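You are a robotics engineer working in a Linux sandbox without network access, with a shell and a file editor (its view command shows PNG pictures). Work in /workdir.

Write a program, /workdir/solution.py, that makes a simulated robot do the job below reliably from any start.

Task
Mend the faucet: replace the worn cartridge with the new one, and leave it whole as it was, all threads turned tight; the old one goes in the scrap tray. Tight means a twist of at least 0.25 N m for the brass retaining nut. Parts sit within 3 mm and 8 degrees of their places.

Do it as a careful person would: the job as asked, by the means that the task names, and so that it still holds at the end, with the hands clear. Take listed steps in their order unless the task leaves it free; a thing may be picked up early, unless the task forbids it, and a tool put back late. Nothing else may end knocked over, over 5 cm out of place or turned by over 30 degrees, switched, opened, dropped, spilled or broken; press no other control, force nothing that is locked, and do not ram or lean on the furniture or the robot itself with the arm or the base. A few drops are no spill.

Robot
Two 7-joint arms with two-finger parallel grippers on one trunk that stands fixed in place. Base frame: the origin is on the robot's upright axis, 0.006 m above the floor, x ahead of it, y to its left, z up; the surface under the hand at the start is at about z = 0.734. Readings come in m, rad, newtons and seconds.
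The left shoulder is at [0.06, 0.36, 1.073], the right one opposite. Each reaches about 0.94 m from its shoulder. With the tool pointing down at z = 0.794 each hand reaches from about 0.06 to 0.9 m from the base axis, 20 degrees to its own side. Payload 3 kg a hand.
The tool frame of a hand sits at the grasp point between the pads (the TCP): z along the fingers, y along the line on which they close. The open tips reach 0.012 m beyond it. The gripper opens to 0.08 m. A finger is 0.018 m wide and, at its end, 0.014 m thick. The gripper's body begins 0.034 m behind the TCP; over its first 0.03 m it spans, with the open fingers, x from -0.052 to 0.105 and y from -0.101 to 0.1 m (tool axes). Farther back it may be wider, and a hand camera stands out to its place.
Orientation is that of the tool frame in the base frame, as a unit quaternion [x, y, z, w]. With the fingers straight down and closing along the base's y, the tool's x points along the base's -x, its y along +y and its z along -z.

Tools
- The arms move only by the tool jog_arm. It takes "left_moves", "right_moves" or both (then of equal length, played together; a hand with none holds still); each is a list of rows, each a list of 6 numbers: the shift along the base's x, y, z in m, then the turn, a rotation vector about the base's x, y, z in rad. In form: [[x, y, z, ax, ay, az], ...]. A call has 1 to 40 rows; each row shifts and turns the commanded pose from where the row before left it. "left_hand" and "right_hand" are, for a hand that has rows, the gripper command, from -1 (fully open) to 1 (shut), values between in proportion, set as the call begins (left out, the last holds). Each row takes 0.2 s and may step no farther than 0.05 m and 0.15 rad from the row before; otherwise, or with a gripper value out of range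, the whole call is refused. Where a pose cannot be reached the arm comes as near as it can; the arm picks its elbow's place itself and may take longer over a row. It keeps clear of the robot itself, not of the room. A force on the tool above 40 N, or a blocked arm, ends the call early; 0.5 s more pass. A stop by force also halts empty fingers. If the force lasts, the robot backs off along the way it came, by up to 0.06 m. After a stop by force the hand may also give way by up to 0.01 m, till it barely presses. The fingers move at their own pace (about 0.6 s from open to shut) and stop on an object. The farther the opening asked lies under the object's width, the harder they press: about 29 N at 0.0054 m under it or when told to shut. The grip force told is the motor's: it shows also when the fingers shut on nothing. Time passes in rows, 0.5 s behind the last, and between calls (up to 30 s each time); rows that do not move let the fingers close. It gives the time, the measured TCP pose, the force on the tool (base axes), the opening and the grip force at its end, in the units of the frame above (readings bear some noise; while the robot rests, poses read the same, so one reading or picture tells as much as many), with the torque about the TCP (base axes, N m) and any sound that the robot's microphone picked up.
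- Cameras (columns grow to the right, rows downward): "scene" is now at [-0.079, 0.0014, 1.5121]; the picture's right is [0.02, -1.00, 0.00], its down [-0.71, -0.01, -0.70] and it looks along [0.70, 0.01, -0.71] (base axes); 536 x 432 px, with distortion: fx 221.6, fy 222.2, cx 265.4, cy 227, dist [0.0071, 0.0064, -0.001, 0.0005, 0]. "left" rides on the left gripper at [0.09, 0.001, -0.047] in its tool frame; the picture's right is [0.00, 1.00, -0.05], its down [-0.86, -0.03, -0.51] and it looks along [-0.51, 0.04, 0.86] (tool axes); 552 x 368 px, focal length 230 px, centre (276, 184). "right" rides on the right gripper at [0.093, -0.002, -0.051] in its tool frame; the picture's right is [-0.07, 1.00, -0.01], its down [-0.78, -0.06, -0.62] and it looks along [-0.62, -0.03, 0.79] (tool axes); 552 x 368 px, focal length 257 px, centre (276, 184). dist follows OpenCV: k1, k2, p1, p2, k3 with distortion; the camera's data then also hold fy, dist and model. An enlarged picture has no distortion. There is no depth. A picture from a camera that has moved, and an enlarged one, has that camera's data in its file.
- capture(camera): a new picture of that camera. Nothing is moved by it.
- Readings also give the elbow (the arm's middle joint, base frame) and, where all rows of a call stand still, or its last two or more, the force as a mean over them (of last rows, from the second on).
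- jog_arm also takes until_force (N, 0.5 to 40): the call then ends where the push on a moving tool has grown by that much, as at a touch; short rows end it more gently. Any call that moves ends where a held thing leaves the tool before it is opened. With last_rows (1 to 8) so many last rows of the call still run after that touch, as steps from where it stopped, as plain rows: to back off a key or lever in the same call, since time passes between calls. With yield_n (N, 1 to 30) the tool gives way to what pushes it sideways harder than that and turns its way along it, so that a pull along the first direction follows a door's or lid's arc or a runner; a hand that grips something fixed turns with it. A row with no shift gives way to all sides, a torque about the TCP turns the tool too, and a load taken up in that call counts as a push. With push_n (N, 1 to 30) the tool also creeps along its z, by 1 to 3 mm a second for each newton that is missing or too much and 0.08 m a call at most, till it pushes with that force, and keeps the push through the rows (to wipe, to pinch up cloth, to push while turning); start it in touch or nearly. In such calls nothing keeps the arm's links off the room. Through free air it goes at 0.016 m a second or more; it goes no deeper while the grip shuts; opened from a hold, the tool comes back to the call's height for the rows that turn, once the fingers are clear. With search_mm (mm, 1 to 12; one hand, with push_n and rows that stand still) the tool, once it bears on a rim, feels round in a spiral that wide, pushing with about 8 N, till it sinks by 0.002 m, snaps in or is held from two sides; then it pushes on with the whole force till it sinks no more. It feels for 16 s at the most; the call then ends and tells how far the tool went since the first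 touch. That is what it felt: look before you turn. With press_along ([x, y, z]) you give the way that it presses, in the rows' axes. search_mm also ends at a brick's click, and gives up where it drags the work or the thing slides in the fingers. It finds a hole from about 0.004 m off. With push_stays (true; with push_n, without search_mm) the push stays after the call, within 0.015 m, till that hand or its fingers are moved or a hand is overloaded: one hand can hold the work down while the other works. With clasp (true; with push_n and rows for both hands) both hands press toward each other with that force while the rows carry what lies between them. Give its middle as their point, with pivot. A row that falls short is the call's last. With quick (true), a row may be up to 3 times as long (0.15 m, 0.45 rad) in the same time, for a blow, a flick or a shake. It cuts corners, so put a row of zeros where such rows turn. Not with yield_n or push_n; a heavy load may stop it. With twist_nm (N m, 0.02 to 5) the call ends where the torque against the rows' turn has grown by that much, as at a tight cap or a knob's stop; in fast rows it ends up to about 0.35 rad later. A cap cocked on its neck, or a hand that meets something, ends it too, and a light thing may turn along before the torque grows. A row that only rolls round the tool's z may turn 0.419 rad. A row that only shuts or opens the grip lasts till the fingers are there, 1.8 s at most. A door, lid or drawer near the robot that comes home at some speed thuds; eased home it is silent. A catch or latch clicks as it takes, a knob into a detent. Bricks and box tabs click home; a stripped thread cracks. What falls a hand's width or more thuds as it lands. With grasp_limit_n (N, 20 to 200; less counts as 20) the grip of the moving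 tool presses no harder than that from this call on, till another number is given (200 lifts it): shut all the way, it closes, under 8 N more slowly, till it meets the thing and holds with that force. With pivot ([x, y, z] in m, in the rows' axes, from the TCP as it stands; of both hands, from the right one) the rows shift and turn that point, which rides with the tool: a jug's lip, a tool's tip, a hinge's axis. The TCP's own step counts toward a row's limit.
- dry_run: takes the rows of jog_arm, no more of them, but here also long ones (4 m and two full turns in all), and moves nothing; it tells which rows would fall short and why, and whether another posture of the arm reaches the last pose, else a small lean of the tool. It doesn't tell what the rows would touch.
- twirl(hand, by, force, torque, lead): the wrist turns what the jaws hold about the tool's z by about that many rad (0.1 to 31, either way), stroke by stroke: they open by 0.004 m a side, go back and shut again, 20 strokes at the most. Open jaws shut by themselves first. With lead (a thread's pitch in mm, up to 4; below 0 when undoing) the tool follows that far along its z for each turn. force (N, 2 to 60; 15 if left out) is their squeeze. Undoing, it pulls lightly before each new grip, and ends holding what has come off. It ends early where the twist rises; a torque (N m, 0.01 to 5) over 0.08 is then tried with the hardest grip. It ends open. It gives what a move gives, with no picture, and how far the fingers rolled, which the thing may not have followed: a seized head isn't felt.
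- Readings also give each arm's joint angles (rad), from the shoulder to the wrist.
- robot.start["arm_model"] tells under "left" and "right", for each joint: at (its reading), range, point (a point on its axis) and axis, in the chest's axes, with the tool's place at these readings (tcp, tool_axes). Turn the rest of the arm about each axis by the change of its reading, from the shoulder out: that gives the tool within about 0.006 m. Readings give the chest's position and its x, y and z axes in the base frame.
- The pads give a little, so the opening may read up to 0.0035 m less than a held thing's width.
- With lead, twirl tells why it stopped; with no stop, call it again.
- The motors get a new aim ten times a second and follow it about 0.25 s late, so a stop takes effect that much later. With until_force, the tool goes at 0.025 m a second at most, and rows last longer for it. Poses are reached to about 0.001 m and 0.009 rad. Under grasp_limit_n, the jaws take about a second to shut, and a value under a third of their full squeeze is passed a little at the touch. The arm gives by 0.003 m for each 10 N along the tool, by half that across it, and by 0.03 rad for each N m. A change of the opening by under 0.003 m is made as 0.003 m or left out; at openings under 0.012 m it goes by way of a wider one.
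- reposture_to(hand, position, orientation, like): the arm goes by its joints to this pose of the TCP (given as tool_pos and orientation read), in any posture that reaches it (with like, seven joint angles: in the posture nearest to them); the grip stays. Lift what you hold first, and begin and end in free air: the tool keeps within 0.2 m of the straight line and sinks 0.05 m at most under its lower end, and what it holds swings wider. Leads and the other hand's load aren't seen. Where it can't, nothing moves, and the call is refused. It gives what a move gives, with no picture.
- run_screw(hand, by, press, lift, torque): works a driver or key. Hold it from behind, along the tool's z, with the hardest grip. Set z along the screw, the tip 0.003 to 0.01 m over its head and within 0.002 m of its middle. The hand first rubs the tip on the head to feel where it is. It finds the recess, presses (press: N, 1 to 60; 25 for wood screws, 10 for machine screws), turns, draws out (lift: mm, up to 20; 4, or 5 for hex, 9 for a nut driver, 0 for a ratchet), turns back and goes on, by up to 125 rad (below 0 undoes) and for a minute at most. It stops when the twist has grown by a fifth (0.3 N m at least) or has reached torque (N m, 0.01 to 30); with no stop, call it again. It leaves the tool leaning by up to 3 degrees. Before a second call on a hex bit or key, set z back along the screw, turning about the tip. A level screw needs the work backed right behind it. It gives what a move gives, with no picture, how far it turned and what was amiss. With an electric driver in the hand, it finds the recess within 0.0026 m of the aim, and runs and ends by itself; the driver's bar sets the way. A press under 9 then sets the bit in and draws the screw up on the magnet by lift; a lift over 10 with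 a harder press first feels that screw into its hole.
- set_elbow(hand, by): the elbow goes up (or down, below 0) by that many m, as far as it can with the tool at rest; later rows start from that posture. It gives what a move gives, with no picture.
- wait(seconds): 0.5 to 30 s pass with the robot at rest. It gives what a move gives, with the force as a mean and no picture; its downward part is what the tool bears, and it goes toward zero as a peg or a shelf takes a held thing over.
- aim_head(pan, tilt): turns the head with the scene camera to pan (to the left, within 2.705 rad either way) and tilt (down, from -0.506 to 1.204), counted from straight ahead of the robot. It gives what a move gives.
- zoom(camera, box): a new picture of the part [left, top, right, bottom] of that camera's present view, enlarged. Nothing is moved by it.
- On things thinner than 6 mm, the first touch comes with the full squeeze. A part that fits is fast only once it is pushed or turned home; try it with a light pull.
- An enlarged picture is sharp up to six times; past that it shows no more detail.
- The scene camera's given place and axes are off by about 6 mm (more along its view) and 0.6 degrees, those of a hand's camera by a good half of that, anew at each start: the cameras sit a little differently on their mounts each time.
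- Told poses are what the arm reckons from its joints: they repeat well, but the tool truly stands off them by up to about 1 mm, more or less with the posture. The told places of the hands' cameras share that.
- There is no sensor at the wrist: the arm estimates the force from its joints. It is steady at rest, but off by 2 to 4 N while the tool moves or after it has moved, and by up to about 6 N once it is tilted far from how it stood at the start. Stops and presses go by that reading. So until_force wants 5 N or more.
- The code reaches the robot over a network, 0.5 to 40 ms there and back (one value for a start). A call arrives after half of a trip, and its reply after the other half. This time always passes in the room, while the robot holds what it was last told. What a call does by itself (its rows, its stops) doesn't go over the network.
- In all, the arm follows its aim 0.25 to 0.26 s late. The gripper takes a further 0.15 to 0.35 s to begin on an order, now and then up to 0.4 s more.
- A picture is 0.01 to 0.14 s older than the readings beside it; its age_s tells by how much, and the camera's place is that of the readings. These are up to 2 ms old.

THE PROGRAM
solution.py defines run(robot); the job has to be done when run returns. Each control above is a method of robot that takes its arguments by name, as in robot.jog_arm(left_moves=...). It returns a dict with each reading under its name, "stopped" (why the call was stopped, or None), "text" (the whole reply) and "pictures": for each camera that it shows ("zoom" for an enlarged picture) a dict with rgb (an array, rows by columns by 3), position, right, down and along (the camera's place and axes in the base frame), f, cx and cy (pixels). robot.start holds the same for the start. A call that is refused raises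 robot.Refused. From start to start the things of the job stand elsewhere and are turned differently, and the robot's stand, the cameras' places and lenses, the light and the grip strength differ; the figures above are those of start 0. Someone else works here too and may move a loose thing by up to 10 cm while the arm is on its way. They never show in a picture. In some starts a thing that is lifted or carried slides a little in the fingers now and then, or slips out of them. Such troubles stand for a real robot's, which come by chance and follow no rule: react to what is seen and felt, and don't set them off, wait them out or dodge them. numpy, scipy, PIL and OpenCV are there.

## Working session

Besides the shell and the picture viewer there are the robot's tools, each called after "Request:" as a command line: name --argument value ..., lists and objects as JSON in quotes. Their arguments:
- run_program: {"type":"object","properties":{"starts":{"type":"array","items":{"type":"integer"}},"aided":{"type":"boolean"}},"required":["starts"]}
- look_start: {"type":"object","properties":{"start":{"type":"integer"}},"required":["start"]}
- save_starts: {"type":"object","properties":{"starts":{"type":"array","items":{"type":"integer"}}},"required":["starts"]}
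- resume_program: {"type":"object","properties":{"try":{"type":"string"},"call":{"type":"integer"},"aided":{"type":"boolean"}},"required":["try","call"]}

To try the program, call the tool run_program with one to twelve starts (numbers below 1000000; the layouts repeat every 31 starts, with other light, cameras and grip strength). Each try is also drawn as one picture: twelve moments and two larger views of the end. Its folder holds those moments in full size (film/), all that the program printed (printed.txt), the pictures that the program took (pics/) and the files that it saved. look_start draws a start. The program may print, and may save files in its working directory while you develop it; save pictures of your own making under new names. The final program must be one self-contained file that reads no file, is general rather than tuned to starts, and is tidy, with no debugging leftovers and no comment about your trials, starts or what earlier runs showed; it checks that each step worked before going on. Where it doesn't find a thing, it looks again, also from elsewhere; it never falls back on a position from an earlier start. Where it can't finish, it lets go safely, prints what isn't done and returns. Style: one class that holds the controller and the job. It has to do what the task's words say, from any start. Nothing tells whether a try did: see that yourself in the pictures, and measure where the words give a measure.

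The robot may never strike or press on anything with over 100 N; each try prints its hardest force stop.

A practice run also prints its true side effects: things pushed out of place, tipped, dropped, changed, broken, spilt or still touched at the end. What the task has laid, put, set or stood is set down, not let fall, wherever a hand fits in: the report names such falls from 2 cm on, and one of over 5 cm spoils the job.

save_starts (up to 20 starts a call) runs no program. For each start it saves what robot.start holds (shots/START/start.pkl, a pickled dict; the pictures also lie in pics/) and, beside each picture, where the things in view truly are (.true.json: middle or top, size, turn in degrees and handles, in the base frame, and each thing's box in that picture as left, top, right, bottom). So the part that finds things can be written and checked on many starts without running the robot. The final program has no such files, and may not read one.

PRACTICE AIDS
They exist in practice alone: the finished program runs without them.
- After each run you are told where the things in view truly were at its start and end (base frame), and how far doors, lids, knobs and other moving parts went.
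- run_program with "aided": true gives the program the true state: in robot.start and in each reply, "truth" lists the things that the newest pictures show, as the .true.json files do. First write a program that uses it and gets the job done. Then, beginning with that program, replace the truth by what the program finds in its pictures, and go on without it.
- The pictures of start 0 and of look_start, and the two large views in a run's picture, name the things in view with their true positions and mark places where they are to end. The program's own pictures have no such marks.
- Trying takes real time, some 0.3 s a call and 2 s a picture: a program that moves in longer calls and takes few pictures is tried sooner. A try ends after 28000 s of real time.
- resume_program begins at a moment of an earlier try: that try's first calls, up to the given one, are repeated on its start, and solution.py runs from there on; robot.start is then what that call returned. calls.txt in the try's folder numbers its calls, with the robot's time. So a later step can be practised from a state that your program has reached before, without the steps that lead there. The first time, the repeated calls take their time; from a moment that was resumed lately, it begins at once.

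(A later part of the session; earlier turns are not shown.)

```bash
        self.poses["faucet"] = self.poses["body"] = pose
        for name in self.mounted:
            self.poses[name] = self.seat(name)

    def seat(self, name):
        return self.poses["faucet"] @ self.frame(self.size(name, "seat") * UP)

    def off_axis(self, pose):
        return np.linalg.norm(pose[..., :2, 3] - self.poses["faucet"][:2, 3], axis=-1)

    def read_table(self, views):
        """Find what stands round the faucet; returns whether all of it was found."""
        found = {"leaflet": self.find_standing(views, "leaflet", self.poses["faucet"][:2, 3], (0.4, 0.24))}
        if "worn cartridge" in self.mounted:
            found["new cartridge"] = self.find_new_cartridge(views)
        self.poses.update({name: pose for name, pose in found.items() if pose is not None})
        complete = self.find_tray(views) and all(pose is not None for pose in found.values())
        self.map_table(views)
        return complete

    def survey(self):
        """Look over the whole table from above, from more places if something is missed."""
        views = []
        for places in ([(0.62, 0.33), (0.52, 0.08)], [(0.42, 0.3), (0.64, 0.12)], [(0.55, 0.45), (0.56, 0.2)]):
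            for hand, (x, y) in itertools.product(SIDES, places):
                self.travel(hand, self.frame((x, y * SIDES[hand], TABLE_GUESS + 0.45), 0, 11 * DEG) @ DOWN)
                views.append(self.capture(hand, "new cartridge"))
            faucet = self.find_standing(views, "faucet", (0.67, 0), (0.24, 0.34))
            if faucet is not None:
                self.table = faucet[2, 3]
                self.set_faucet(faucet)
                if self.read_table(views[-4:]) or (len(views) > 4 and self.read_table(views)):
                    return views
        raise RuntimeError("faucet, leaflet, scrap tray and new cartridge were not all found")

    # ------------------------------------------------------------------ how the cameras sit

    def calibrate(self):
        """Look at the faucet from all sides with both hands; that gives the cameras' mounts, scale and table."""
        views = []
        for hand in sorted(SIDES, key=lambda hand: hand == self.nearest_hand(self.middle("body"))):
            for turn, sway, offset in CALIBRATION_VIEWS:
                self.travel(hand, self.viewpoint(hand, self.middle("body"), offset, turn, sway))
                views.append(self.zoom(hand, "body", 0.018))
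        for spread in (0.021, 0.006):
            misses = self.adjust(self.sightings(views, spread))
            for view in views:
                self.correct(view, self.mounts[view.hand])
        if any(sum(miss < 1.2 * MM for miss in misses[hand]) < 5 for hand in SIDES):
            self.mounts = {hand: np.zeros(6) for hand in SIDES}
            raise RuntimeError("the views of the faucet do not agree")
        self.calibrated = True

    def sightings(self, views, spread):
        """Each view that shows the faucet's head, with the head's place in the camera's axes."""
        guesses = [self.poses["body"] @ self.frame(yaw=yaw * DEG) for yaw in (-4, 0, 4)]
        found = []
        for view in views:
            pose, match = self.fit([view], self.model_of("body"), guesses, [spread] * 3, 0.003,
                                   (0.01, 0.01, 0.01, 0, 0, 0.1), tolerance=1.0)
            if match > GOOD_MATCH:
                found.append((view, view.axes @ (self.middle("body", pose) - view.eye)))
        return found

    def adjust(self, sightings):
        """Set mounts, scale and the faucet's place so that the sightings agree; returns each hand's misses."""
        first = self.middle("body")

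        def misses(unknowns):
            for view, seen in sightings:
                mount = unknowns[4:10] if view.hand == "left" else unknowns[10:16]
                self.correct(view, mount)
                place = view.axes @ (first + unknowns[:3] + SIDES[view.hand] * unknowns[16:] - view.eye)
                miss, ray = place - seen * (1 + unknowns[3]), self.unit(seen)
                yield miss - 0.85 * (miss @ ray) * ray

        def residuals(unknowns):
            return np.concatenate([unknowns / doubts] + [miss / (0.2 * MM) for miss in misses(unknowns)])

        doubts = np.r_[[0.02] * 3, 0.06, [0.0035, 0.0035, 0.006, 0.007, 0.007, 0.007] * 2, [0.5 * MM] * 3]
        unknowns = least_squares(residuals, np.zeros(19), loss="soft_l1", f_scale=2.0, x_scale=doubts).x
        sizes = [np.linalg.norm(miss) for miss in misses(unknowns)]
        self.mounts = {"left": unknowns[4:10], "right": unknowns[10:16]}
        self.scale *= 1 + unknowns[3]
        self.set_faucet(self.shifted(self.poses["faucet"], first + unknowns[:3] - self.middle("body")))
        self.table = self.poses["faucet"][2, 3]
        return {hand: [size for size, (view, _) in zip(sizes, sightings) if view.hand == hand] for hand in SIDES}

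    # ------------------------------------------------------------------ close looks

    def nearest_hand(self, point):
        return min(SIDES, key=lambda hand: np.linalg.norm(point - self.shoulder(hand)))

    def close_up(self, hand, name):
        """Stop at two places close over the thing, at other ones after each failure."""
        load = self.held.hold[2, 3] if self.held else 0.0
        turn = (0.0, 0.9, -0.9)[self.failures % 3]
        return self.from_both_sides(hand, self.middle(name), 0.03, 0.085 + load, turn)

    def far_off(self, hand, point, height):
        """Stop at two places that have the table round the point in the middle of the picture."""
        turn = SIDES[hand] * (0.8, -0.6, 1.8)[self.failures % 3]
        return self.from_both_sides(hand, np.array([*point[:2], self.table]), 0.07 - 0.45 * height, height, turn)

    def rests(self, name):
        """The ways in which the part can lie on a level surface, with its middle over the origin."""
        corners = [corner for box in self.size(name, "boxes") for corner in itertools.product(*box.T)]
        poses = []
        for pitch in self.shape(name)["pitches"]:
            period = 360 if name == "lever" or pitch % 180 else 360 / self.shape(name).get("corners", 360)
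            for yaw in np.arange(0, period, 7.5):
                pose = self.frame(yaw=yaw * DEG, pitch=pitch * DEG)
                foot = [*self.middle(name, pose)[:2], self.placed(pose, corners)[:, 2].min()]
                poses.append(self.shifted(pose, -np.array(foot)))
        return poses

    def lose(self, name):
        self.held = None
        self.lost.setdefault(name, self.middle(name))
        del self.poses[name]

    def locate(self, hand, name):
        """Measure a part where it should be: at rest on something level or, if that fits much better, askew."""
        views = [self.zoom(hand, name, 0.012) for _ in self.close_up(hand, name)]
        model, expected = self.model_of(name), self.poses[name]
        guesses = [self.shifted(rest, self.middle(name) - self.middle(name, rest)) for rest in self.rests(name)
                   if rest[:3, 2] @ expected[:3, 2] > 0.9 and (name != "lever" or rest[:3, 0] @ expected[:3, 0] > 0.9)]
        pose, match = self.fit(views, model, guesses or [expected], (0.021, 0.021, 0.009), 0.003,
                               (0.01, 0.01, 0.01, 0, 0, 0.2), tries=6)
        guesses = [pose] + [pose @ self.frame(yaw=turn, pitch=pitch * DEG) @ self.frame(yaw=-turn)
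                            for turn in TURNS[::2] for pitch in (10, 22)]
        askew, better = self.fit(views, model, guesses, [0.009] * 3, 0.003, (0.01, 0.01, 0.01, 0.2, 0.2, 0.2))
        if max(match, better - 0.07) < GOOD_MATCH:
            if name in self.mounted:
                self.locate_faucet(hand)
            else:
                self.lose(name)
            raise RuntimeError(f"the {name} is not where it should be")
        self.poses[name] = askew if better - 0.07 > match else pose
        self.lost.pop(name, None)

    def search(self, name):
        """Look for a lost part: on the faucet, its slab, the table and the trays, ever farther round."""
        last, model = self.lost[name], self.model_of(name)
        hand, slack = self.nearest_hand(last), (0.01, 0.01, 0.004, 0, 0, 0.2)
        slab = self.shape("faucet")["slab"][1][1][2] * MM * self.scale
        seated = [self.seat(name) @ self.frame(0.024 * UP, yaw, pitch * DEG)
                  for yaw in np.arange(0, 360, 10) * DEG for pitch in (0, 14, 28)]
        for height, spread, step in ((0.2, 0.13, 0.006), (0.32, 0.3, 0.01)):
            views = [self.capture(hand) for _ in self.far_off(hand, last, height)]
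            levels = [TRAY_FLOOR / 2] + [slab] * bool(self.off_axis(self.frame(last)) < spread + 0.1)
            lying = [self.shifted(rest, [*last[:2], self.table + level]) for rest in self.rests(name) for level in levels]
            fits = [self.fit(views, model, lying, (spread, spread, 0), step, slack, tries=24)]
            if self.off_axis(self.frame(last)) < 0.07:
                fits.append(self.fit(views, model, seated, (0.008, 0.008, 0.024), 0.004, slack, tries=8))
            pose, match = max(fits, key=lambda entry: entry[1])
            if match > GOOD_MATCH:
                self.poses[name] = pose
                return
        raise RuntimeError(f"the {name} was not found")

    def locate_faucet(self, hand):
        """Measure the faucet anew: its turn by the slab, its axis by its head."""
        wide, close = zip(*[(self.capture(hand), self.zoom(hand, "body")) for _ in self.close_up(hand, "body")])
        rough = self.fit_standing(wide, "faucet", self.poses["faucet"], range(-15, 16, 5))
        if rough is not None:
            guesses = [rough @ self.frame(yaw=yaw * DEG) for yaw in (-15, -7.5, 0, 7.5)]
            head, match = self.fit(close, self.model_of("body"), guesses, (0.006, 0.006, 0.002), 0.002,
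                                   (0.005, 0.005, 0.003, 0, 0, 0.2))
            if match > GOOD_MATCH:
                self.set_faucet(self.shifted(rough, head[:3, 3] - rough[:3, 3]))
                return
        moved = self.find_standing(wide, "faucet", self.poses["faucet"][:2, 3], (0.13, 0.13))
        if moved is None:
            self.survey()
        else:
            self.set_faucet(moved)
        raise RuntimeError("the faucet is not where it should be")

    def locate_tray(self, hand):
        """Measure the scrap tray anew, looking past what the hand holds."""
        if not self.find_tray([self.capture(hand, None if self.held else "worn cartridge")
                               for _ in self.from_both_sides(hand, self.tray[0][:3, 3], 0.02, 0.2, aside=0.12)]):
            self.survey()

    def check_hold(self):
        """See how the part sits in the jaws: whether it has slid down or, if that fits much better, swung."""
        held = self.held
        views = [self.zoom(held.hand, held.name)]
        model, tool = self.model_of(held.name), self.tool(held.hand)
        axes = self.frame(yaw=self.heading(tool[:3, 1]) - np.pi / 2)[:3, :3]
        spin = 0.1 * (held.name == "lever")
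        pose, match = self.fit(views, model, [self.poses[held.name]], (0, 0, 0.012), 0.002,
                               (0, 0.001, 0.005, 0, 0, spin), axes)
        guesses = [tool @ self.frame(pitch=pitch * DEG) @ np.linalg.inv(held.hold) for pitch in range(-36, 37, 6)]
        swung, better = self.fit(views, model, guesses, (0.008, 0, 0.012), 0.002,
                                 (0.005, 0.001, 0.005, 0, 0.2, spin), axes, tries=8)
        if max(match, better - 0.05) > 0.7 * GOOD_MATCH:
            held.hold = np.linalg.inv(swung if better - 0.05 > match else pose) @ tool
EOF
cat > src/50_handle.py <<'EOF'

    # ------------------------------------------------------------------ choosing grasps

    def hold_for(self, name, turn=0.0, lean=0.0):
        scaled, fixed = self.shape(name)["grip"]
        return self.frame((scaled * self.scale + fixed) * MM * UP, turn, lean) @ DOWN

    def jaws_for(self, name):
        return min(self.size(name, "width") + 0.022, 0.08)

    def reach_costs(self, hand, name, poses, holds):
        """Costs and poses of the tool, for each pose of the part, each hold, and each turn that its shape leaves free."""
        turns = np.array([self.frame(yaw=turn) for turn in (TURNS[:1] if name == "lever" else TURNS)])
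        tools = np.array(poses)[:, None, None] @ turns @ np.array(holds)[:, None]
        touched = [name] + (self.mounted + ["body"] if self.off_axis(poses[0]) < 0.02 else [])
        effort = self.effort(hand, tools.reshape(-1, 4, 4), self.jaws_for(name), touched)
        return effort.reshape(tools.shape[:3]) + 30 * tools[..., 2, 1] ** 2, tools

    def grasp_costs(self, hand, name, poses, goals):
        """As reach_costs, over all holds and with the cost of going on to a goal, directly or by way of the table."""
        choices = np.array(list(itertools.product((0, np.pi) if name == "lever" else (0,), LEANS)))
        holds = [self.hold_for(name, *choice) for choice in choices]
        onward = np.minimum(self.reach_costs(hand, name, goals, holds)[0].min((0, 2)), 9)
        costs, tools = self.reach_costs(hand, name, poses, holds)
        return costs + (onward + 0.15 * choices[:, 0] + 12 * choices[:, 1] ** 2)[:, None], tools

    @staticmethod
    def cheapest(costs, choices):
        if not np.isfinite(costs.min(initial=np.inf)):
            raise RuntimeError("the hand has no room or no reach there")
        return choices[np.unravel_index(costs.argmin(), costs.shape)]

    def spots(self, name):
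        """Poses in which the part would stand on bare table, well apart from everything."""
        x, _, radius = self.size(name, "sight")
        points = np.dstack([GRID, np.full(GRID.shape[:2], self.table)])[::10, ::10]
        free = np.minimum(self.bare[::10, ::10], self.distance(points, self.obstacles(), flat=True)) > radius + 0.035
        free &= np.linalg.norm(points - self.poses["faucet"][:3, 3], axis=2) < 0.42
        return np.array([self.frame(point, turn) @ self.frame((-x, 0, 0)) for point in points[free]
                         for turn in (TURNS[::2] if name == "lever" else TURNS[:1])])

    def scrap_places(self):
        """Poses in which a cartridge would stand in the scrap tray, the middle one first."""
        pose, half = self.tray
        return [self.frame((*self.placed(pose, (half - 0.038) * (x, y, 0))[:2], self.table + TRAY_FLOOR))
                for x, y in itertools.product((0, 1, -1), repeat=2)]

    # ------------------------------------------------------------------ taking and setting down

    def approach(self, hand, name, tool):
        self.travel(hand, self.over(hand, tool, HOVER))
        self.set_jaws(hand, self.jaws_for(name))
        self.lower(hand, tool)

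    def grip(self, hand, name):
        self.set_jaws(hand, 0)
        if abs(self.opening(hand) - self.size(name, "width")) > 0.003:
            raise RuntimeError(f"the fingers did not close on the {name}")

    def clear_of_faucet(self, pose):
        """How far a part has to rise from that pose to be clear of the faucet's head."""
        top = max(self.poses[name][2, 3] + self.size(name, "boxes")[..., 2].max() for name in self.mounted + ["body"])
        return top - pose[2, 3] + 0.025

    def lift(self, hand, name):
        self.held = SimpleNamespace(name=name, hand=hand, width=self.opening(hand),
                                    hold=np.linalg.inv(self.poses[name]) @ self.tool(hand))
        if name in self.mounted:
            self.mounted.remove(name)
        self.rise(hand, self.clear_of_faucet(self.poses[name]) if self.off_axis(self.poses[name]) < 0.02 else 0.04)

    def take(self, name, goals):
        """Take the part from wherever it is, with the hand and the hold that suit the goals best."""
        if name in self.lost:
            self.search(name)
        if name == "nut" and name in self.mounted:
            return self.unscrew()
        hand = min(SIDES, key=lambda hand: self.grasp_costs(hand, name, [self.poses[name]], goals)[0].min()
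                   + 0.3 * (hand != self.working))
        self.locate(hand, name)
        self.approach(hand, name, self.cheapest(*self.grasp_costs(hand, name, [self.poses[name]], goals)))
        self.grip(hand, name)
        return self.lift(hand, name)

    def fetch(self, name, goals):
        """Get the part into a hold that reaches a goal; if need be, it is set down and taken anew."""
        for _ in range(3):
            if not self.held:
                self.take(name, goals)
            if np.isfinite(self.reach_costs(self.held.hand, name, goals, [self.held.hold])[0].min()):
                return
            self.set_aside(goals)
        raise RuntimeError(f"no hand can bring the {name} to its place")

    def carry_over(self, goals, height):
        """Bring the held part that high over the first goal or an easier one; returns the tool's pose for the goal."""
        held = self.held
        costs, tools = self.reach_costs(held.hand, held.name, goals, [held.hold])
        costs[1:] += 0.7
        tool = self.cheapest(costs, tools)
        goal = tool @ np.linalg.inv(held.hold)
        self.travel(held.hand, self.over(held.hand, tool, height))
        self.check_hold()
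        costs, tools = self.reach_costs(held.hand, held.name, [goal], [held.hold])
        tool = self.cheapest(costs[..., :1], tools)
        self.glide(held.hand, self.over(held.hand, tool, height), 0.01)
        return tool

    def let_go(self, hand, name):
        self.relax(hand)
        self.held = None
        self.set_jaws(hand, self.jaws_for(name))

    def set_down(self, goals, height):
        hand, name = self.held.hand, self.held.name
        self.lower(hand, self.shifted(self.carry_over(goals, height), 0.004 * UP))
        if not self.push(hand, LIGHT, 0.014):
            raise RuntimeError(f"the {name} found nothing to stand on")
        self.let_go(hand, name)
        self.rise(hand, 0.05)

    def set_aside(self, goals):
        """Set the held part down on the table where it is easy to bring on to the goals."""
        held = self.held
        spots = self.spots(held.name)
        if not len(spots):
            raise RuntimeError("there is no bare table near the faucet")
        now = self.reach_costs(held.hand, held.name, spots, [held.hold])[0].min((1, 2))
        later = np.min([self.grasp_costs(hand, held.name, spots, goals)[0] for hand in SIDES], (0, 2, 3))
        edge = 10 * np.maximum(0.45 - spots[:, 0, 3], 0)
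        self.set_down([self.cheapest(now + later + edge + 5 * self.off_axis(spots), spots)], 0.035)

    # ------------------------------------------------------------------ the nut

    def strokes(self, hand, way):
        """Grip the nut by its flats again and again; each time, tell how far the wrist can turn it that way."""
        for count in range(10):
            nut = self.poses["nut"] = self.frame(self.poses["nut"][:3, 3], self.heading(self.poses["nut"][:3, 0]))
            costs, tools = (part[0, 0] for part in self.reach_costs(hand, "nut", [nut], [self.hold_for("nut")]))
            order = np.argsort(way * self.posture(hand, tools).turn)
            runs = [list(run) for able, run in itertools.groupby(order, lambda index: costs[index] < 9) if able]
            run = max(runs, key=len, default=[])[:10]
            if len(run) < 3:
                raise RuntimeError("the hand has no room to turn the nut")
            if count:
                self.glide(hand, tools[run[0]])
                self.settle(hand, tools[run[0]])
            else:
                self.approach(hand, "nut", tools[run[0]])
            self.grip(hand, "nut")
            yield (len(run) - 1) * 30 * DEG
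            self.let_go(hand, "nut")

    def turn_nut(self, hand, angle, step, **options):
        """Turn the gripped nut, following its thread; returns how far it went."""
        before = self.tool(hand)
        self.nudge(hand, PITCH * angle / (2 * np.pi) * UP, angle, int(abs(angle) / step) + 1, **options)
        after = self.tool(hand)
        turned = angle / 2 + self.wrapped(self.heading(after[:3, 0]) - self.heading(before[:3, 0]) - angle / 2)
        self.poses["nut"] = self.poses["nut"] @ self.frame((after[2, 3] - before[2, 3]) * UP, turned)
        return turned

    def unscrew(self):
        """Undo the nut and lift it off.  Pressing down keeps the faucet from turning while the nut is tight."""
        hand = self.nearest_hand(self.middle("nut"))
        self.locate(hand, "nut")
        for count, stroke in enumerate(self.strokes(hand, 1)):
            if count == 0:
                self.push(hand, 3 * LIGHT, 0.002)
                stroke -= self.turn_nut(hand, 15 * DEG, 2.5 * DEG)
                self.relax(hand)
            self.turn_nut(hand, stroke, 8 * DEG)
            height = self.tool(hand)[2, 3]
            self.nudge(hand, 0.004 * UP, rows=2)
            risen = self.tool(hand)[2, 3] - height
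            if risen > 0.0028:
                self.poses["nut"] = self.shifted(self.poses["nut"], risen * UP)
                return self.lift(hand, "nut")
            self.nudge(hand, -0.004 * UP)
        raise RuntimeError("the nut did not come off its thread")

    def tighten(self):
        """Screw the nut down until it is tight."""
        hand = self.nearest_hand(self.middle("nut"))
        if hand != self.working or self.failures:
            self.locate(hand, "nut")
        for stroke in self.strokes(hand, -1):
            self.push(hand, LIGHT, 0.004)
            for _ in range(8):
                stroke += self.turn_nut(hand, -min(stroke, 140 * DEG), 4 * DEG, twist_nm=0.3)
                if (self.readings["stopped"] or self.twist(hand) > 0.3) and self.draw_tight(hand):
                    self.let_go(hand, "nut")
                    return self.rise(hand, HOVER)
                if stroke < 3 * DEG:
                    break
        raise RuntimeError("the nut did not get tight")

    def draw_tight(self, hand):
        """Turn on by single degrees, pressing the faucet down; returns whether the twist shows a tight nut."""
        self.push(hand, 3 * LIGHT, 0.002)
        twists = []
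        for _ in range(10):
            self.turn_nut(hand, -DEG, 2 * DEG)
            twists.append(self.twist(hand))
            if min(twists[-2:]) > TIGHT and len(twists) > 1:
                return True
        return np.mean(twists[-4:]) > 0.8 * TIGHT

    # ------------------------------------------------------------------ putting parts on

    def height_over_seat(self, name):
        return self.poses[name][2, 3] - self.seat(name)[2, 3]

    def put_on(self):
        """Bring the held part down onto the faucet and, but for the nut, press it home."""
        hand, name = self.held.hand, self.held.name
        self.locate_faucet(hand)
        entry, resists = self.size(name, "entry"), self.size(name, "resists")
        tool = self.carry_over([self.seat(name)], self.clear_of_faucet(self.seat(name)))
        self.lower(hand, self.shifted(tool, (entry + 0.003) * UP))
        self.push(hand, LIGHT, entry + 0.006)
        if self.height_over_seat(name) > resists + 0.002:
            self.relax(hand)
            self.jog(hand, np.zeros((3, 6)), push_n=8, search_mm=4, press_along=[0, 0, -1])
            self.push(hand, LIGHT, entry)
        if self.height_over_seat(name) > resists + 0.004:
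            raise RuntimeError(f"the {name} does not go onto the faucet")
        if name != "nut" and "snap" not in self.sounds:
            self.push(hand, FIRM, self.height_over_seat(name) + 0.004)
        self.let_go(hand, name)
        self.rise(hand, HOVER)
        if "tips" in self.shape(name) and "snap" not in self.sounds:
            self.press_home(hand, name)

    def press_home(self, hand, name):
        """Press on the top of a part with the fingertips."""
        opening, top = self.size(name, "tips")
        holds = [self.frame((top + 0.012) * UP, turn) @ DOWN for turn in TURNS]
        tool = self.cheapest(*self.reach_costs(hand, name, [self.seat(name)], holds))
        self.travel(hand, self.over(hand, tool, 0.05))
        self.set_jaws(hand, opening)
        self.lower(hand, self.shifted(tool, 0.008 * UP))
        self.push(hand, FIRM, 0.012)
        self.relax(hand)
        self.rise(hand, 0.05)

    def check_seated(self, name, play=0.002):
        self.locate(self.working, name)
        pose, seat = self.poses[name], self.seat(name)
        turn = self.wrapped(self.heading(pose[:3, 0]) - self.heading(seat[:3, 0])) * (name == "lever")
        if self.height_over_seat(name) > play or self.off_axis(pose) > 0.004 or max(self.tilt(pose), abs(turn)) > 5 * DEG:
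            raise RuntimeError(f"the {name} does not sit in its place")
EOF
cat > src/60_job.py <<'EOF'

    # ------------------------------------------------------------------ the job

    def prepare(self):
        views = self.survey()
        self.calibrate()
        for view in views:
            self.correct(view, self.mounts[view.hand])
        self.read_table(views)

    def take_off(self, name):
        if not self.held:
            self.take(name, [self.seat(name)])
        self.set_aside([self.seat(name)])

    def in_tray(self, name):
        pose, half = self.tray
        return np.all(np.abs(self.placed(np.linalg.inv(pose), self.middle(name))) < half + (-0.012, -0.012, 0.03))

    def scrap(self, name):
        if name in self.lost:
            self.search(name)
        if self.held or not self.in_tray(name):
            self.fetch(name, self.scrap_places())
            self.locate_tray(self.held.hand)
            self.set_down(self.scrap_places(), 0.06)
        self.locate(self.working, name)
        self.locate_tray(self.working)
        if not self.in_tray(name):
            raise RuntimeError(f"the {name} is not in the scrap tray")

    def install(self, name):
        if name not in self.mounted:
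            self.fetch(name, [self.seat(name)])
            self.put_on()
            self.check_seated(name, 0.008 if name == "nut" else 0.002)
            self.mounted.append(name)
        if name == "nut":
            self.tighten()
            self.check_seated(name)

    def withdraw(self):
        if self.held:
            self.set_aside([self.seat(self.held.name)])
        if self.working:
            self.park(self.working)

    def recover(self):
        """Free the working hand and lift it clear."""
        hand = self.working
        if hand and self.tool(hand)[2, 3] < self.table + 0.23:
            self.relax(hand)
            if not self.held and self.opening(hand) > 0.003:
                self.set_jaws(hand, min(self.opening(hand) + 0.016, 0.08))
            self.rise(hand, HOVER)

    def attempt(self, step):
        """Do a step, again and again if it fails; returns whether it got done."""
        for self.failures in range(ATTEMPTS):
            try:
                if self.failures:
                    self.recover()
                step()
                return True
            except RuntimeError as trouble:
                print(f"Trouble: {trouble}.")
        return False

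    def run(self):
        steps = [("find the things", self.prepare)]
        steps += [(f"take off the {name}", partial(self.take_off, name)) for name in ("lever", "dome", "nut")]
        steps += [("scrap the worn cartridge", partial(self.scrap, "worn cartridge"))]
        steps += [(f"fit the {name}", partial(self.install, name)) for name in ("new cartridge", "nut", "dome", "lever")]
        while steps and self.attempt(steps[0][1]):
            steps.pop(0)
        if steps:
            self.attempt(self.recover)
        self.attempt(self.withdraw)
        print(f"Not done: {', '.join(title for title, _ in steps)}." if steps else "The faucet is mended.")


def run(robot):
    FaucetRepair(robot).run()
EOF
python - <<'EOF'
def sub(f,a,b):
    s=open(f).read(); assert s.count(a)==1,(f,a,s.count(a)); open(f,'w').write(s.replace(a,b))
f='/workdir/src/30_motion.py'
sub(f,"point, x, z, turn=0.0):","point, x, z, turn=0.0, aside=0.065):")
sub(f,"for y in (0.065, -0.065):","for y in (aside, -aside):")
s=open(f).read(); a=s.index('    def easiest'); b=s.index('    def viewpoint'); open(f,'w').write(s[:a]+s[b:])
sub(f,"        tools = [self.frame(point, outward, -lean, sway) @ self.frame(yaw=turn - SIDES[hand] * np.pi / 4) @ DOWN\n                 @ self.frame(-np.array(offset) - back * UP) for lean, back in choices]\n        return self.easiest(hand, tools, choices @ [3, 15])",
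"        wrist = self.frame(yaw=turn - SIDES[hand] * np.pi / 4) @ DOWN\n        tools = np.array([self.frame(point, outward, -lean, sway) @ wrist @ self.frame(-np.array(offset) - back * UP)\n                          for lean, back in choices])\n        return self.cheapest(self.effort(hand, tools, self.opening(hand)) + choices @ [3, 15], tools)")
f='/workdir/src/00_head.py'
sub(f,"entry=37, resists=2.0)","entry=37, resists=2.0,\n        tips=(28, 41.6))")
sub(f,"entry=19, resists=3.0)","entry=19, resists=3.0,\n        tips=(0, 27))")
sub(f,"SHAPES = {","#   tips: opening and height at which the fingertips can press a part that snaps on\nSHAPES = {")
EOF
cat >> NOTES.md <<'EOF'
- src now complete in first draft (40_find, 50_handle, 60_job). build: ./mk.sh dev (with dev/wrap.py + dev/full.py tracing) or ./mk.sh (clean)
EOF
cat > dev/full.py <<'EOF'

def pose_s(c,p):
    e=Rotation.from_matrix(p[:3,:3]).as_euler('ZYX',degrees=True)
    return f"{np.round(p[:3,3]*1e3,1).tolist()} ypr {np.round(e,1).tolist()}"
TN={'lever':'faucet lever','dome':'dome cover','nut':'retaining nut'}
def trace(c):
    import builtins, warnings; warnings.simplefilter('ignore')
    globals()['print']=lambda *a,**k:(builtins.print(*a,**k), 'file' in k or not str(a[0]).strip() or c.note('!!',*a))
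    def wrap(n,after=None):
        f=getattr(c,n)
        def g(*a,**k):
            c.note('>',n,[x for x in a if isinstance(x,(str,float,int))],c.readings['time_s']); t=time.process_time()
            r=f(*a,**k)
            if after: c.note('<',n,after(r,*a),f'cpu {time.process_time()-t:.1f}')
            return r
        setattr(c,n,g)
    def tr(name):
        t=[v for k,v in c.truth.items() if name in k]
        return (t[0]['centre'],t[0]['yaw'],t[0]['tilt'],t[0]['foot_top_z']) if t else ''
    for n in 'take_off scrap install withdraw recover take set_aside set_down put_on press_home unscrew tighten draw_tight'.split(): wrap(n)
    wrap('locate',lambda r,h,n:(n,pose_s(c,c.poses[n]),'over seat',round(c.height_over_seat(n)*1e3,1),round(float(c.off_axis(c.poses[n]))*1e3,1),tr(n)))
    wrap('search',lambda r,n:(n,pose_s(c,c.poses[n]),tr(n)))
    wrap('locate_faucet',lambda r,h:(pose_s(c,c.poses['faucet']),tr('kitchen')))
    wrap('locate_tray',lambda r,h:(pose_s(c,c.tray[0]),c.tray[1],tr('scrap')))
    wrap('check_hold',lambda r:(c.held.name,pose_s(c,np.linalg.inv(c.held.hold@DOWN))))
    wrap('lift',lambda r,h,n:(n,pose_s(c,np.linalg.inv(c.held.hold@DOWN)),c.held.width,round(float(c.size(n,'width')),4)))
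    wrap('push',lambda r,h,*a:(r,c.strain*1e3,c.force(h),c.sounds,c.held and round(c.height_over_seat(c.held.name)*1e3,1),c.held and round((c.poses[c.held.name][2,3]-c.table)*1e3,1)))
    wrap('read_table',lambda r,v:(r,{k:pose_s(c,c.poses[k]) for k in ('faucet','leaflet','new cartridge') if k in c.poses},c.tray and (pose_s(c,c.tray[0]),c.tray[1])))
    wrap('adjust',lambda r,s:({h:np.round(np.array(m)*1e3,2).tolist() for h,m in r.items()},{h:np.round(m*1e3,1).tolist() for h,m in c.mounts.items()},c.scale,pose_s(c,c.poses['faucet'])))
    of=c.fit
    def fit(*a,**k):
        r=of(*a,**k); c.note('    fit',round(r[1],2),pose_s(c,r[0])); return r
    c.fit=fit
    for n in ('zoom','capture'):
        def mk(n,f):
            def g(hand,*a):
                v=f(hand,*a)
                c.kept.append(dict(n=c.n,kind=n,hand=hand,args=a,picture=v.picture,clear=np.packbits(v.clear),tool=c.tool(hand),mount=c.mounts[hand].copy(),scale=c.scale,table=c.table,
                    poses=dict(c.poses),mounted=list(c.mounted),held=c.held and dict(vars(c.held)),truth=dict(c.truth),opening=c.opening(hand),by=traceback.extract_stack()[-2].name))
                return v
            return g
        setattr(c,n,mk(n,getattr(c,n)))
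def job(c):
    trace(c); tweak(c); c.run()
def tweak(c): pass
def run(robot): wrapped_run(robot,job)
EOF
cat > mk.sh <<'EOF'
#!/bin/sh
cd /workdir
if [ "$1" = dev ]; then shift; cat src/[0-9]*.py dev/wrap.py dev/full.py "$@" > solution.py; else cat src/[0-9]*.py > solution.py; fi
python -c "import ast;ast.parse(open('solution.py').read())"; python -m pyflakes solution.py 2>/dev/null; wc -l solution.py
EOF
chmod +x mk.sh; ./mk.sh dev; df -h /workdir | tail -1; du -sh runs
```

```text
1401 solution.py
/dev/vda        252G  2.1G   80G   3% /
637M	runs
```

Request:
run_program --starts '[0,11]' --aided true

```text
start 0: the program ran to its end; ended at 670 s after 468 calls; force stops 1, the hardest at 40 N; side effects: none; picture: runs/024_start0/film.png
truly, at the start (base frame, m): kitchen faucet middle [0.631, 0.008, 0.794], turned -92.0 degrees; new cartridge middle [0.692, -0.226, 0.777], turned -162.0 degrees; dome cover middle [0.647, -0.014, 0.854], turned -92.0 degrees; faucet lever middle [0.629, 0.017, 0.895], turned -92.0 degrees; scrap tray top [0.623, 0.239, 0.738], turned -80.0 degrees; scrap tray middle [0.623, 0.239, 0.752], turned -80.0 degrees; red bumper box middle [0.512, -0.374, 0.746], turned -72.0 degrees
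truly, at the end (base frame, m): kitchen faucet middle [0.631, 0.008, 0.794], turned -92.0 degrees; new cartridge middle [0.648, -0.014, 0.861], turned -159.0 degrees; dome cover middle [0.648, -0.014, 0.854], turned -89.0 degrees; faucet lever middle [0.629, 0.017, 0.895], turned -92.0 degrees; worn cartridge middle [0.623, 0.24, 0.777], turned -63.0 degrees; scrap tray top [0.623, 0.239, 0.738], turned -80.0 degrees; red bumper box middle [0.512, -0.374, 0.746], turned -72.0 degrees

start 11: the program ran to its end; ended at 272 s after 154 calls; force stops 0; side effects: fc nut is still touched; picture: runs/024_start11/film.png
truly, at the start (base frame, m): kitchen faucet middle [0.797, 0.142, 0.792], turned 95.0 degrees; new cartridge middle [0.753, 0.393, 0.775], turned 26.0 degrees; dome cover middle [0.778, 0.161, 0.85], turned 95.0 degrees; faucet lever middle [0.8, 0.134, 0.889], turned 95.0 degrees; worn cartridge middle [0.778, 0.161, 0.857], turned 95.0 degrees; scrap tray top [0.847, -0.089, 0.739], turned 113.0 degrees; faucet leaflet middle [0.535, 0.121, 0.867], turned 96.0 degrees; scrap tray middle [0.847, -0.089, 0.752], turned 113.0 degrees
truly, at the end (base frame, m): kitchen faucet middle [0.797, 0.142, 0.792], turned 95.0 degrees; new cartridge middle [0.753, 0.393, 0.775], turned 26.0 degrees; brass retaining nut middle [0.778, 0.161, 0.997], turned 70.0 degrees; dome cover middle [0.76, 0.54, 0.755], turned 125.0 degrees; faucet lever middle [0.642, 0.457, 0.748], turned 86.0 degrees; worn cartridge middle [0.778, 0.161, 0.857], turned 95.0 degrees; scrap tray top [0.847, -0.089, 0.739], turned 113.0 degrees; faucet leaflet middle [0.535, 0.121, 0.867], turned 96.0 degrees; white parts tray middle [0.768, 0.381, 0.743],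 turned 84.0 degrees; scrap tray middle [0.847, -0.089, 0.752], turned 113.0 degrees
```

```bash
cd /workdir && cat > lg.sh <<'EOF'
#!/bin/sh
# summary of a run's log: fits are folded into the result lines
python - "$@" <<'PY'
import sys,re
fits=[]
for l in open(f'/workdir/runs/{sys.argv[1]}/log.txt'):
    l=l.rstrip()
    if l.startswith('  #'):
        if 'stopped' in l or 'heard' in l or 'reach' in l: print('   ',l.split()[0],l.split()[1],re.findall(r"(stopped[^;']*|heard[^']*|[^']*reach[^']*)",l))
        continue
    if l.startswith('    fit'): fits.append(l.split()[1]); continue
    if l.startswith('>') and l.split()[1] in ('locate','locate_faucet','check_hold','lift','push','adjust','read_table','locate_tray','take','set_down','put_on'): continue
    l=re.sub(r'np.float64\(([^)]*)\)',r'\1',l).replace('array','').replace("'",'').replace(', ',',')
    print(re.sub(' +',' ',l)[:330 if 'adjust' in l or 'read_t' in l else 190],' '.join(fits)); fits=[]
PY
EOF
chmod +x lg.sh; ./lg.sh 024_start0
```

```text
< read_table (True,{faucet: [650.5,-8.9,732.1] ypr [120.2,0.0,0.0],leaflet: [946.5,-1.9,732.1] ypr [-93.5,0.0,0.0],new cartridge: [684.0,-224.0,736.1] ypr [0.0,0.0,0.0]},([625.2,243.3,751.1] ypr [10.3,0.0,0.0],([0.0542,0.0734,0.019 ]))) cpu 5.5 0.42 0.42 0.66 0.66
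< adjust ({left: [0.15,0.07,0.15,0.25,0.19,0.09,0.14,0.17],right: [0.13,0.08,0.19,0.05,0.22,0.13,0.15,0.33]},{left: [-2.8,-2.5,-8.3,1.4,2.7,0.1],right: [1.6,-1.6,3.5,-0.1,3.3,6.8]},0.9942124734110597,[647.6,-13.9,734.7] ypr [120.2,0.0,0.0]) cpu 0.1 0.54 0.58 0.62 0.6 0.55 0.61 0.66 0.57 0.62 0.63 0.58 0.66 0.62 0.57 0.62 0.55
< adjust ({left: [0.15,0.08,0.16,0.22,0.18,0.09,0.14,0.17],right: [0.14,0.07,0.18,0.05,0.23,0.12,0.15,0.32]},{left: [-2.9,-2.4,-8.3,1.5,2.5,0.4],right: [1.3,-1.6,3.5,-0.2,2.8,7.1]},0.9944239640486775,[647.6,-13.9,734.7] ypr [120.2,0.0,0.0]) cpu 0.1 0.54 0.58 0.62 0.6 0.55 0.6 0.66 0.58 0.61 0.63 0.58 0.67 0.62 0.57 0.62 0.54
< read_table (True,{faucet: [647.6,-13.9,734.7] ypr [120.2,0.0,0.0],leaflet: [942.3,-8.1,734.7] ypr [-93.6,0.0,0.0],new cartridge: [680.0,-228.0,738.7] ypr [0.0,0.0,0.0]},([620.7,238.0,753.7] ypr [10.3,0.0,0.0],([0.0542,0.0743,0.019 ]))) cpu 5.5 0.7 0.7
> take_off [lever] 75.1 
< locate (lever,[647.6,-13.5,880.4] ypr [122.1,0.0,0.0],over seat,-0.8,0.4,([0.629,0.017,0.895],-92.0,0,[0.882,0.909])) cpu 0.9 0.53 0.54
    #58 107.7 ['heard: pop']
< lift (lever,[0.0,-0.6,-15.3] ypr [-0.1,0.1,-0.1],0.035,0.0348) cpu 0.0 
> set_aside [] 107.7 
< check_hold (lever,[0.0,0.0,-15.3] ypr [-0.9,0.1,-0.1]) cpu 0.2 0.69 0.69
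< push (True,([ 0.08,-0. ,-2.5 ]),([-0.3,-1.4, 4.9]),[],-148.3,-1.7) cpu 0.0 
> take_off [dome] 122.9 
< locate (dome,[647.7,-14.1,832.3] ypr [0.0,0.0,0.0],over seat,-0.8,0.2,([0.647,-0.014,0.854],-92.0,0,[0.833,0.875])) cpu 0.3 0.69 0.69
    #86 140.9 ['heard: pop']
< lift (dome,[-0.2,-0.5,-35.5] ypr [-89.8,-0.0,0.2],0.0553,0.0543) cpu 0.0 
> set_aside [] 140.9 
< check_hold (dome,[-0.2,0.1,-35.6] ypr [-89.8,-0.0,0.2]) cpu 0.1 0.68 0.68
< push (True,([ 0.1 ,-0.76,-3. ]),([ 0. ,-1.3, 5.1]),[],-100.1,-1.7) cpu 0.0 
> take_off [nut] 155.9 
> unscrew [] 155.9 
< locate (nut,[647.5,-13.8,834.1] ypr [13.3,0.0,0.0],over seat,-0.7,0.2,([0.647,-0.014,0.852],-92.0,0,[0.835,0.869])) cpu 0.6 0.78 0.79
< push (True,([ 0. , 0. ,-7.2]),([-4.7,-2.1,11.4]),[],None,None) cpu 0.0 
< lift (nut,[-0.2,-0.0,-33.2] ypr [90.4,0.1,-0.1],0.0479,0.0477) cpu 0.0 
> set_aside [] 272.7 
< check_hold (nut,[1.2,-0.0,-33.7] ypr [90.4,0.1,-0.5]) cpu 0.2 0.63 0.73
< push (True,([-0.3 ,-0.14,-2.5 ]),([-1.4,-1.7, 2.6]),[],-101.5,-1.3) cpu 0.0 
> scrap [worn cartridge] 289.5 
< locate (worn cartridge,[647.8,-13.8,822.4] ypr [-0.0,0.0,0.0],over seat,-0.3,0.2,([0.647,-0.014,0.861],-92.0,0,[0.823,0.9])) cpu 0.4 0.52 0.52
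< lift (worn cartridge,[0.4,-0.4,-67.6] ypr [90.0,-0.0,-0.2],0.0105,0.0103) cpu 0.0 
< locate_tray ([622.6,239.7,753.7] ypr [10.3,0.0,0.0],([0.0532,0.0746,0.019 ]),([0.623,0.239,0.752],-80.0,0,[0.734,0.769])) cpu 0.1 
< check_hold (worn cartridge,[0.4,-0.1,-67.0] ypr [90.0,-0.0,-0.2]) cpu 0.2 0.59 0.62
< push (True,([-0.7 ,-0.22,-2.3 ]),([0.3,0.1,5.8]),[],-84.8,3.2) cpu 0.0 
< locate (worn cartridge,[623.1,240.0,738.4] ypr [0.0,0.0,0.0],over seat,-84.3,255.1,([0.623,0.24,0.777],-63.0,0,[0.738,0.815])) cpu 0.4 0.56 0.56
< locate_tray ([622.0,239.8,753.7] ypr [10.3,0.0,0.0],([0.053 ,0.0748,0.019 ]),([0.623,0.239,0.752],-80.0,0,[0.734,0.769])) cpu 0.1 
> install [new cartridge] 335.9 
< locate (new cartridge,[692.4,-226.2,736.7] ypr [0.0,0.0,0.0],over seat,-86.0,216.9,([0.692,-0.226,0.777],-162.0,0,[0.738,0.815])) cpu 0.5 0.72 0.72
< lift (new cartridge,[0.2,0.1,-68.0] ypr [-59.8,0.0,0.3],0.0101,0.0103) cpu 0.0 
< locate_faucet ([647.7,-13.8,733.7] ypr [122.7,0.0,0.0],([0.631,0.008,0.794],-92.0,0,[0.734,0.853])) cpu 0.5 0.62 0.7
< check_hold (new cartridge,[0.2,0.1,-67.7] ypr [-59.8,0.0,0.3]) cpu 0.2 0.7 0.73
< push (True,([-0.22,-0.3 ,-2.8 ]),([-1. , 0.3, 2.7]),[],19.7,106.8) cpu 0.0 
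< push (True,([ -5.79, -1.56,-20.6 ]),([ 5.5, 0.7,29.1]),[],-2.1,85.0) cpu 0.0 
< locate (new cartridge,[647.8,-13.6,821.5] ypr [0.0,0.0,0.0],over seat,-0.2,0.2,([0.648,-0.014,0.862],-159.0,0,[0.823,0.9])) cpu 0.5 0.5 0.51
> install [nut] 393.5 
< locate (nut,[440.0,140.2,733.5] ypr [29.3,0.0,0.0],over seat,-100.4,258.6,([0.44,0.14,0.751],15.0,0,[0.734,0.768])) cpu 0.6 0.83 0.83
< lift (nut,[-0.1,0.2,-32.8] ypr [-90.0,-0.1,0.1],0.0479,0.0477) cpu 0.0 
< locate_faucet ([647.9,-13.7,733.4] ypr [122.8,0.0,0.0],([0.631,0.008,0.794],-92.0,0,[0.734,0.853])) cpu 0.6 0.6 0.68
< check_hold (nut,[-0.1,-0.0,-36.5] ypr [-90.0,-0.1,0.1]) cpu 0.2 0.72 0.71
< push (True,([ 0.24,-0.38,-3.1 ]),([-6. ,-2.8, 5.2]),[],4.4,103.3) cpu 0.0 
< locate (nut,[648.1,-13.8,837.6] ypr [2.5,0.0,0.0],over seat,4.1,0.2,([0.648,-0.014,0.856],-12.0,0,[0.839,0.873])) cpu 0.6 0.67 0.67
> tighten [] 436.5 
< push (True,([ 0. , 0. ,-2.3]),([-0.7,-2.9, 3.5]),[],None,None) cpu 0.0 
< push (True,([ 0. , 0. ,-2.4]),([-2.8,-1.5, 3.6]),[],None,None) cpu 0.0 
< push (True,([ 0. , 0. ,-3.6]),([-2.5,-2.9, 5.5]),[],None,None) cpu 0.0 
< push (True,([ 0. , 0. ,-3.6]),([-1.5,-2.5, 3.9]),[],None,None) cpu 0.0 
    #341 550.5 ['stopped in row 22 (right hand): the torque grew by the amount asked']
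> draw_tight [right] 550.5 
< push (True,([-0.03, 0. ,-7.1 ]),([-4.2,-3.2,11.3]),[],None,None) cpu 0.0 
< locate (nut,[648.1,-13.6,834.2] ypr [7.7,0.0,0.0],over seat,0.6,0.2,([0.648,-0.014,0.852],172.0,0,[0.835,0.869])) cpu 0.6 0.74 0.75
> install [dome] 564.3 
< locate (dome,[520.5,-179.4,732.8] ypr [0.0,0.0,0.0],over seat,-99.1,209.1,([0.52,-0.18,0.755],-122.0,0,[0.734,0.776])) cpu 0.4 0.8 0.81
< lift (dome,[-0.0,-0.4,-35.3] ypr [-60.0,0.2,0.0],0.0553,0.0543) cpu 0.0 
< locate_faucet ([648.2,-13.6,733.7] ypr [123.2,0.0,0.0],([0.631,0.008,0.794],-92.0,0,[0.734,0.853])) cpu 0.8 0.58 0.64
< check_hold (dome,[-0.0,0.3,-34.8] ypr [-60.0,0.2,0.0]) cpu 0.2 0.7 0.71
< push (True,([ 0.38, 0.88,-3.6 ]),([-3.9,-4.2, 4.4]),[],1.4,98.9) cpu 0.0 
    #408 611.3 ['heard: snap']
< push (True,([ 0.47, 1.41,-7.2 ]),([-7.2,-7.2,11.9]),[snap],0.2,97.7) cpu 0.0 
< locate (dome,[648.1,-13.8,832.5] ypr [0.0,0.0,0.0],over seat,0.4,0.2,([0.648,-0.014,0.854],-89.0,0,[0.833,0.875])) cpu 0.3 0.61 0.61
> install [lever] 617.7 
< locate (lever,[463.7,-8.1,733.0] ypr [61.4,0.0,0.0],over seat,-147.3,184.5,([0.481,0.023,0.748],-154.0,0,[0.734,0.761])) cpu 0.9 0.75 0.75
< lift (lever,[0.2,-0.5,-16.6] ypr [0.3,0.3,0.0],0.035,0.0348) cpu 0.0 
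< locate_faucet ([648.1,-13.3,733.7] ypr [122.7,0.0,0.0],([0.631,0.008,0.794],-92.0,0,[0.734,0.853])) cpu 0.9 0.56 0.59
< check_hold (lever,[0.2,0.1,-16.6] ypr [-1.7,0.3,0.0]) cpu 0.2 0.59 0.61
< push (True,([-0.9 , 0.47,-3.4 ]),([ 2. ,-2.4, 3.2]),[],1.4,147.0) cpu 0.0 
    #461 659.5 ['heard: snap', 'stopped in row 1 (right hand): the force on the tool passed its limit at 40 N (the readings are from after the stop)']
< push (True,([0.,0.,0.]),([ 0.1,-1.7, 1. ]),[snap],-1.7,143.9) cpu 0.0 
< locate (lever,[648.2,-13.5,880.3] ypr [123.9,0.0,0.0],over seat,0.0,0.1,([0.629,0.017,0.895],-92.0,0,[0.882,0.909])) cpu 0.9 0.67 0.67
> withdraw [] 665.6 
!! The faucet is mended. 
cpu 42.46005255 
```

```bash
cd /workdir && ./lg.sh 024_start11 | head -36
```

```text
< read_table (True,{faucet: [777.3,161.0,734.5] ypr [-49.4,0.0,0.0],leaflet: [537.2,119.1,734.5] ypr [95.8,0.0,0.0],new cartridge: [740.0,392.0,738.5] ypr [0.0,0.0,0.0]},([841.3,-87.7,753.5] ypr [23.2,0.0,0.0],([0.059,0.07 ,0.019]))) cpu 5.6 0.49 0.49 0.69 0.69
< adjust ({left: [0.06,0.18,0.29,0.08,0.1,0.25,0.32,0.08],right: [0.16,0.15,0.52,0.24,0.21,0.21,0.31,0.34]},{left: [0.7,0.5,-8.0,3.4,-5.4,-0.9],right: [0.2,-1.4,7.6,-0.1,-5.6,-2.2]},0.957803917226732,[778.3,160.9,735.3] ypr [-49.4,0.0,0.0]) cpu 0.1 0.63 0.62 0.63 0.55 0.58 0.6 0.61 0.62 0.59 0.54 0.58 0.58 0.59 0.58 0.59 0.51
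< adjust ({left: [0.05,0.12,0.28,0.1,0.08,0.21,0.29,0.08],right: [0.16,0.16,0.51,0.24,0.23,0.19,0.32,0.33]},{left: [0.8,0.5,-8.0,3.5,-5.3,-1.8],right: [0.3,-1.3,7.8,-0.3,-5.6,-2.2]},0.9572527762000309,[778.3,160.9,735.4] ypr [-49.4,0.0,0.0]) cpu 0.1 0.62 0.62 0.63 0.55 0.59 0.59 0.62 0.63 0.6 0.54 0.58 0.57 0.6 0.58 0.59 0.51
< read_table (True,{faucet: [778.3,160.9,735.4] ypr [-49.4,0.0,0.0],leaflet: [537.2,121.2,735.4] ypr [95.7,0.0,0.0],new cartridge: [744.0,396.0,739.4] ypr [0.0,0.0,0.0]},([843.3,-88.3,754.4] ypr [24.0,0.0,0.0],([0.0589,0.0714,0.019 ]))) cpu 5.7 0.7 0.7
> take_off [lever] 71.0 
< locate (lever,[778.4,161.1,876.5] ypr [-50.7,0.0,0.0],over seat,-0.0,0.2,([0.8,0.134,0.889],95.0,0,[0.876,0.902])) cpu 0.9 0.6 0.61
    #55 101.4 ['heard: pop']
< lift (lever,[-0.6,-0.2,-16.1] ypr [0.1,0.0,0.0],0.0336,0.0335) cpu 0.0 
> set_aside [] 101.4 
< check_hold (lever,[-0.6,0.0,-16.5] ypr [0.0,-0.0,0.0]) cpu 0.2 0.65 0.65
< push (True,([ 0.06, 0. ,-2.8 ]),([-0.5,-3.4, 6.4]),[],-141.8,-0.7) cpu 0.0 
> take_off [dome] 118.2 
< locate (dome,[778.5,161.2,830.1] ypr [0.0,0.0,0.0],over seat,-0.1,0.3,([0.778,0.161,0.85],95.0,0,[0.83,0.87])) cpu 0.3 0.7 0.7
    #81 132.4 ['heard: pop']
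< lift (dome,[0.2,-0.1,-33.6] ypr [60.1,0.1,-0.1],0.0528,0.0523) cpu 0.0 
> set_aside [] 132.4 
< check_hold (dome,[0.2,-0.2,-33.8] ypr [60.1,0.1,-0.1]) cpu 0.1 0.76 0.79
< push (True,([-0.46,-0.3 ,-2.4 ]),([ 0. ,-0.9, 7.3]),[],-95.6,-0.9) cpu 0.0 
> take_off [nut] 147.0 
> unscrew [] 147.0 
< locate (nut,[778.4,160.8,832.4] ypr [-4.5,0.0,0.0],over seat,0.6,0.1,([0.778,0.161,0.848],160.0,0,[0.832,0.864])) cpu 0.6 0.65 0.67
< push (True,([-0.22, 0. ,-7.2 ]),([-3.7,-0.2,14.1]),[],None,None) cpu 0.0 
< lift (nut,[-0.3,0.1,-31.5] ypr [-149.7,0.1,0.1],0.0458,0.0459) cpu 0.0 
> set_aside [] 270.1 
!! Trouble: the hand has no room or no reach there. 
> recover [] 270.1 
> take_off [nut] 272.1 
> set_aside [] 272.1 
!! Trouble: the hand has no room or no reach there. 
> recover [] 272.1 
> take_off [nut] 272.1 
> set_aside [] 272.1 
!! Trouble: the hand has no room or no reach there. 
> recover [] 272.1 
> take_off [nut] 272.1 
> set_aside [] 272.1 
```

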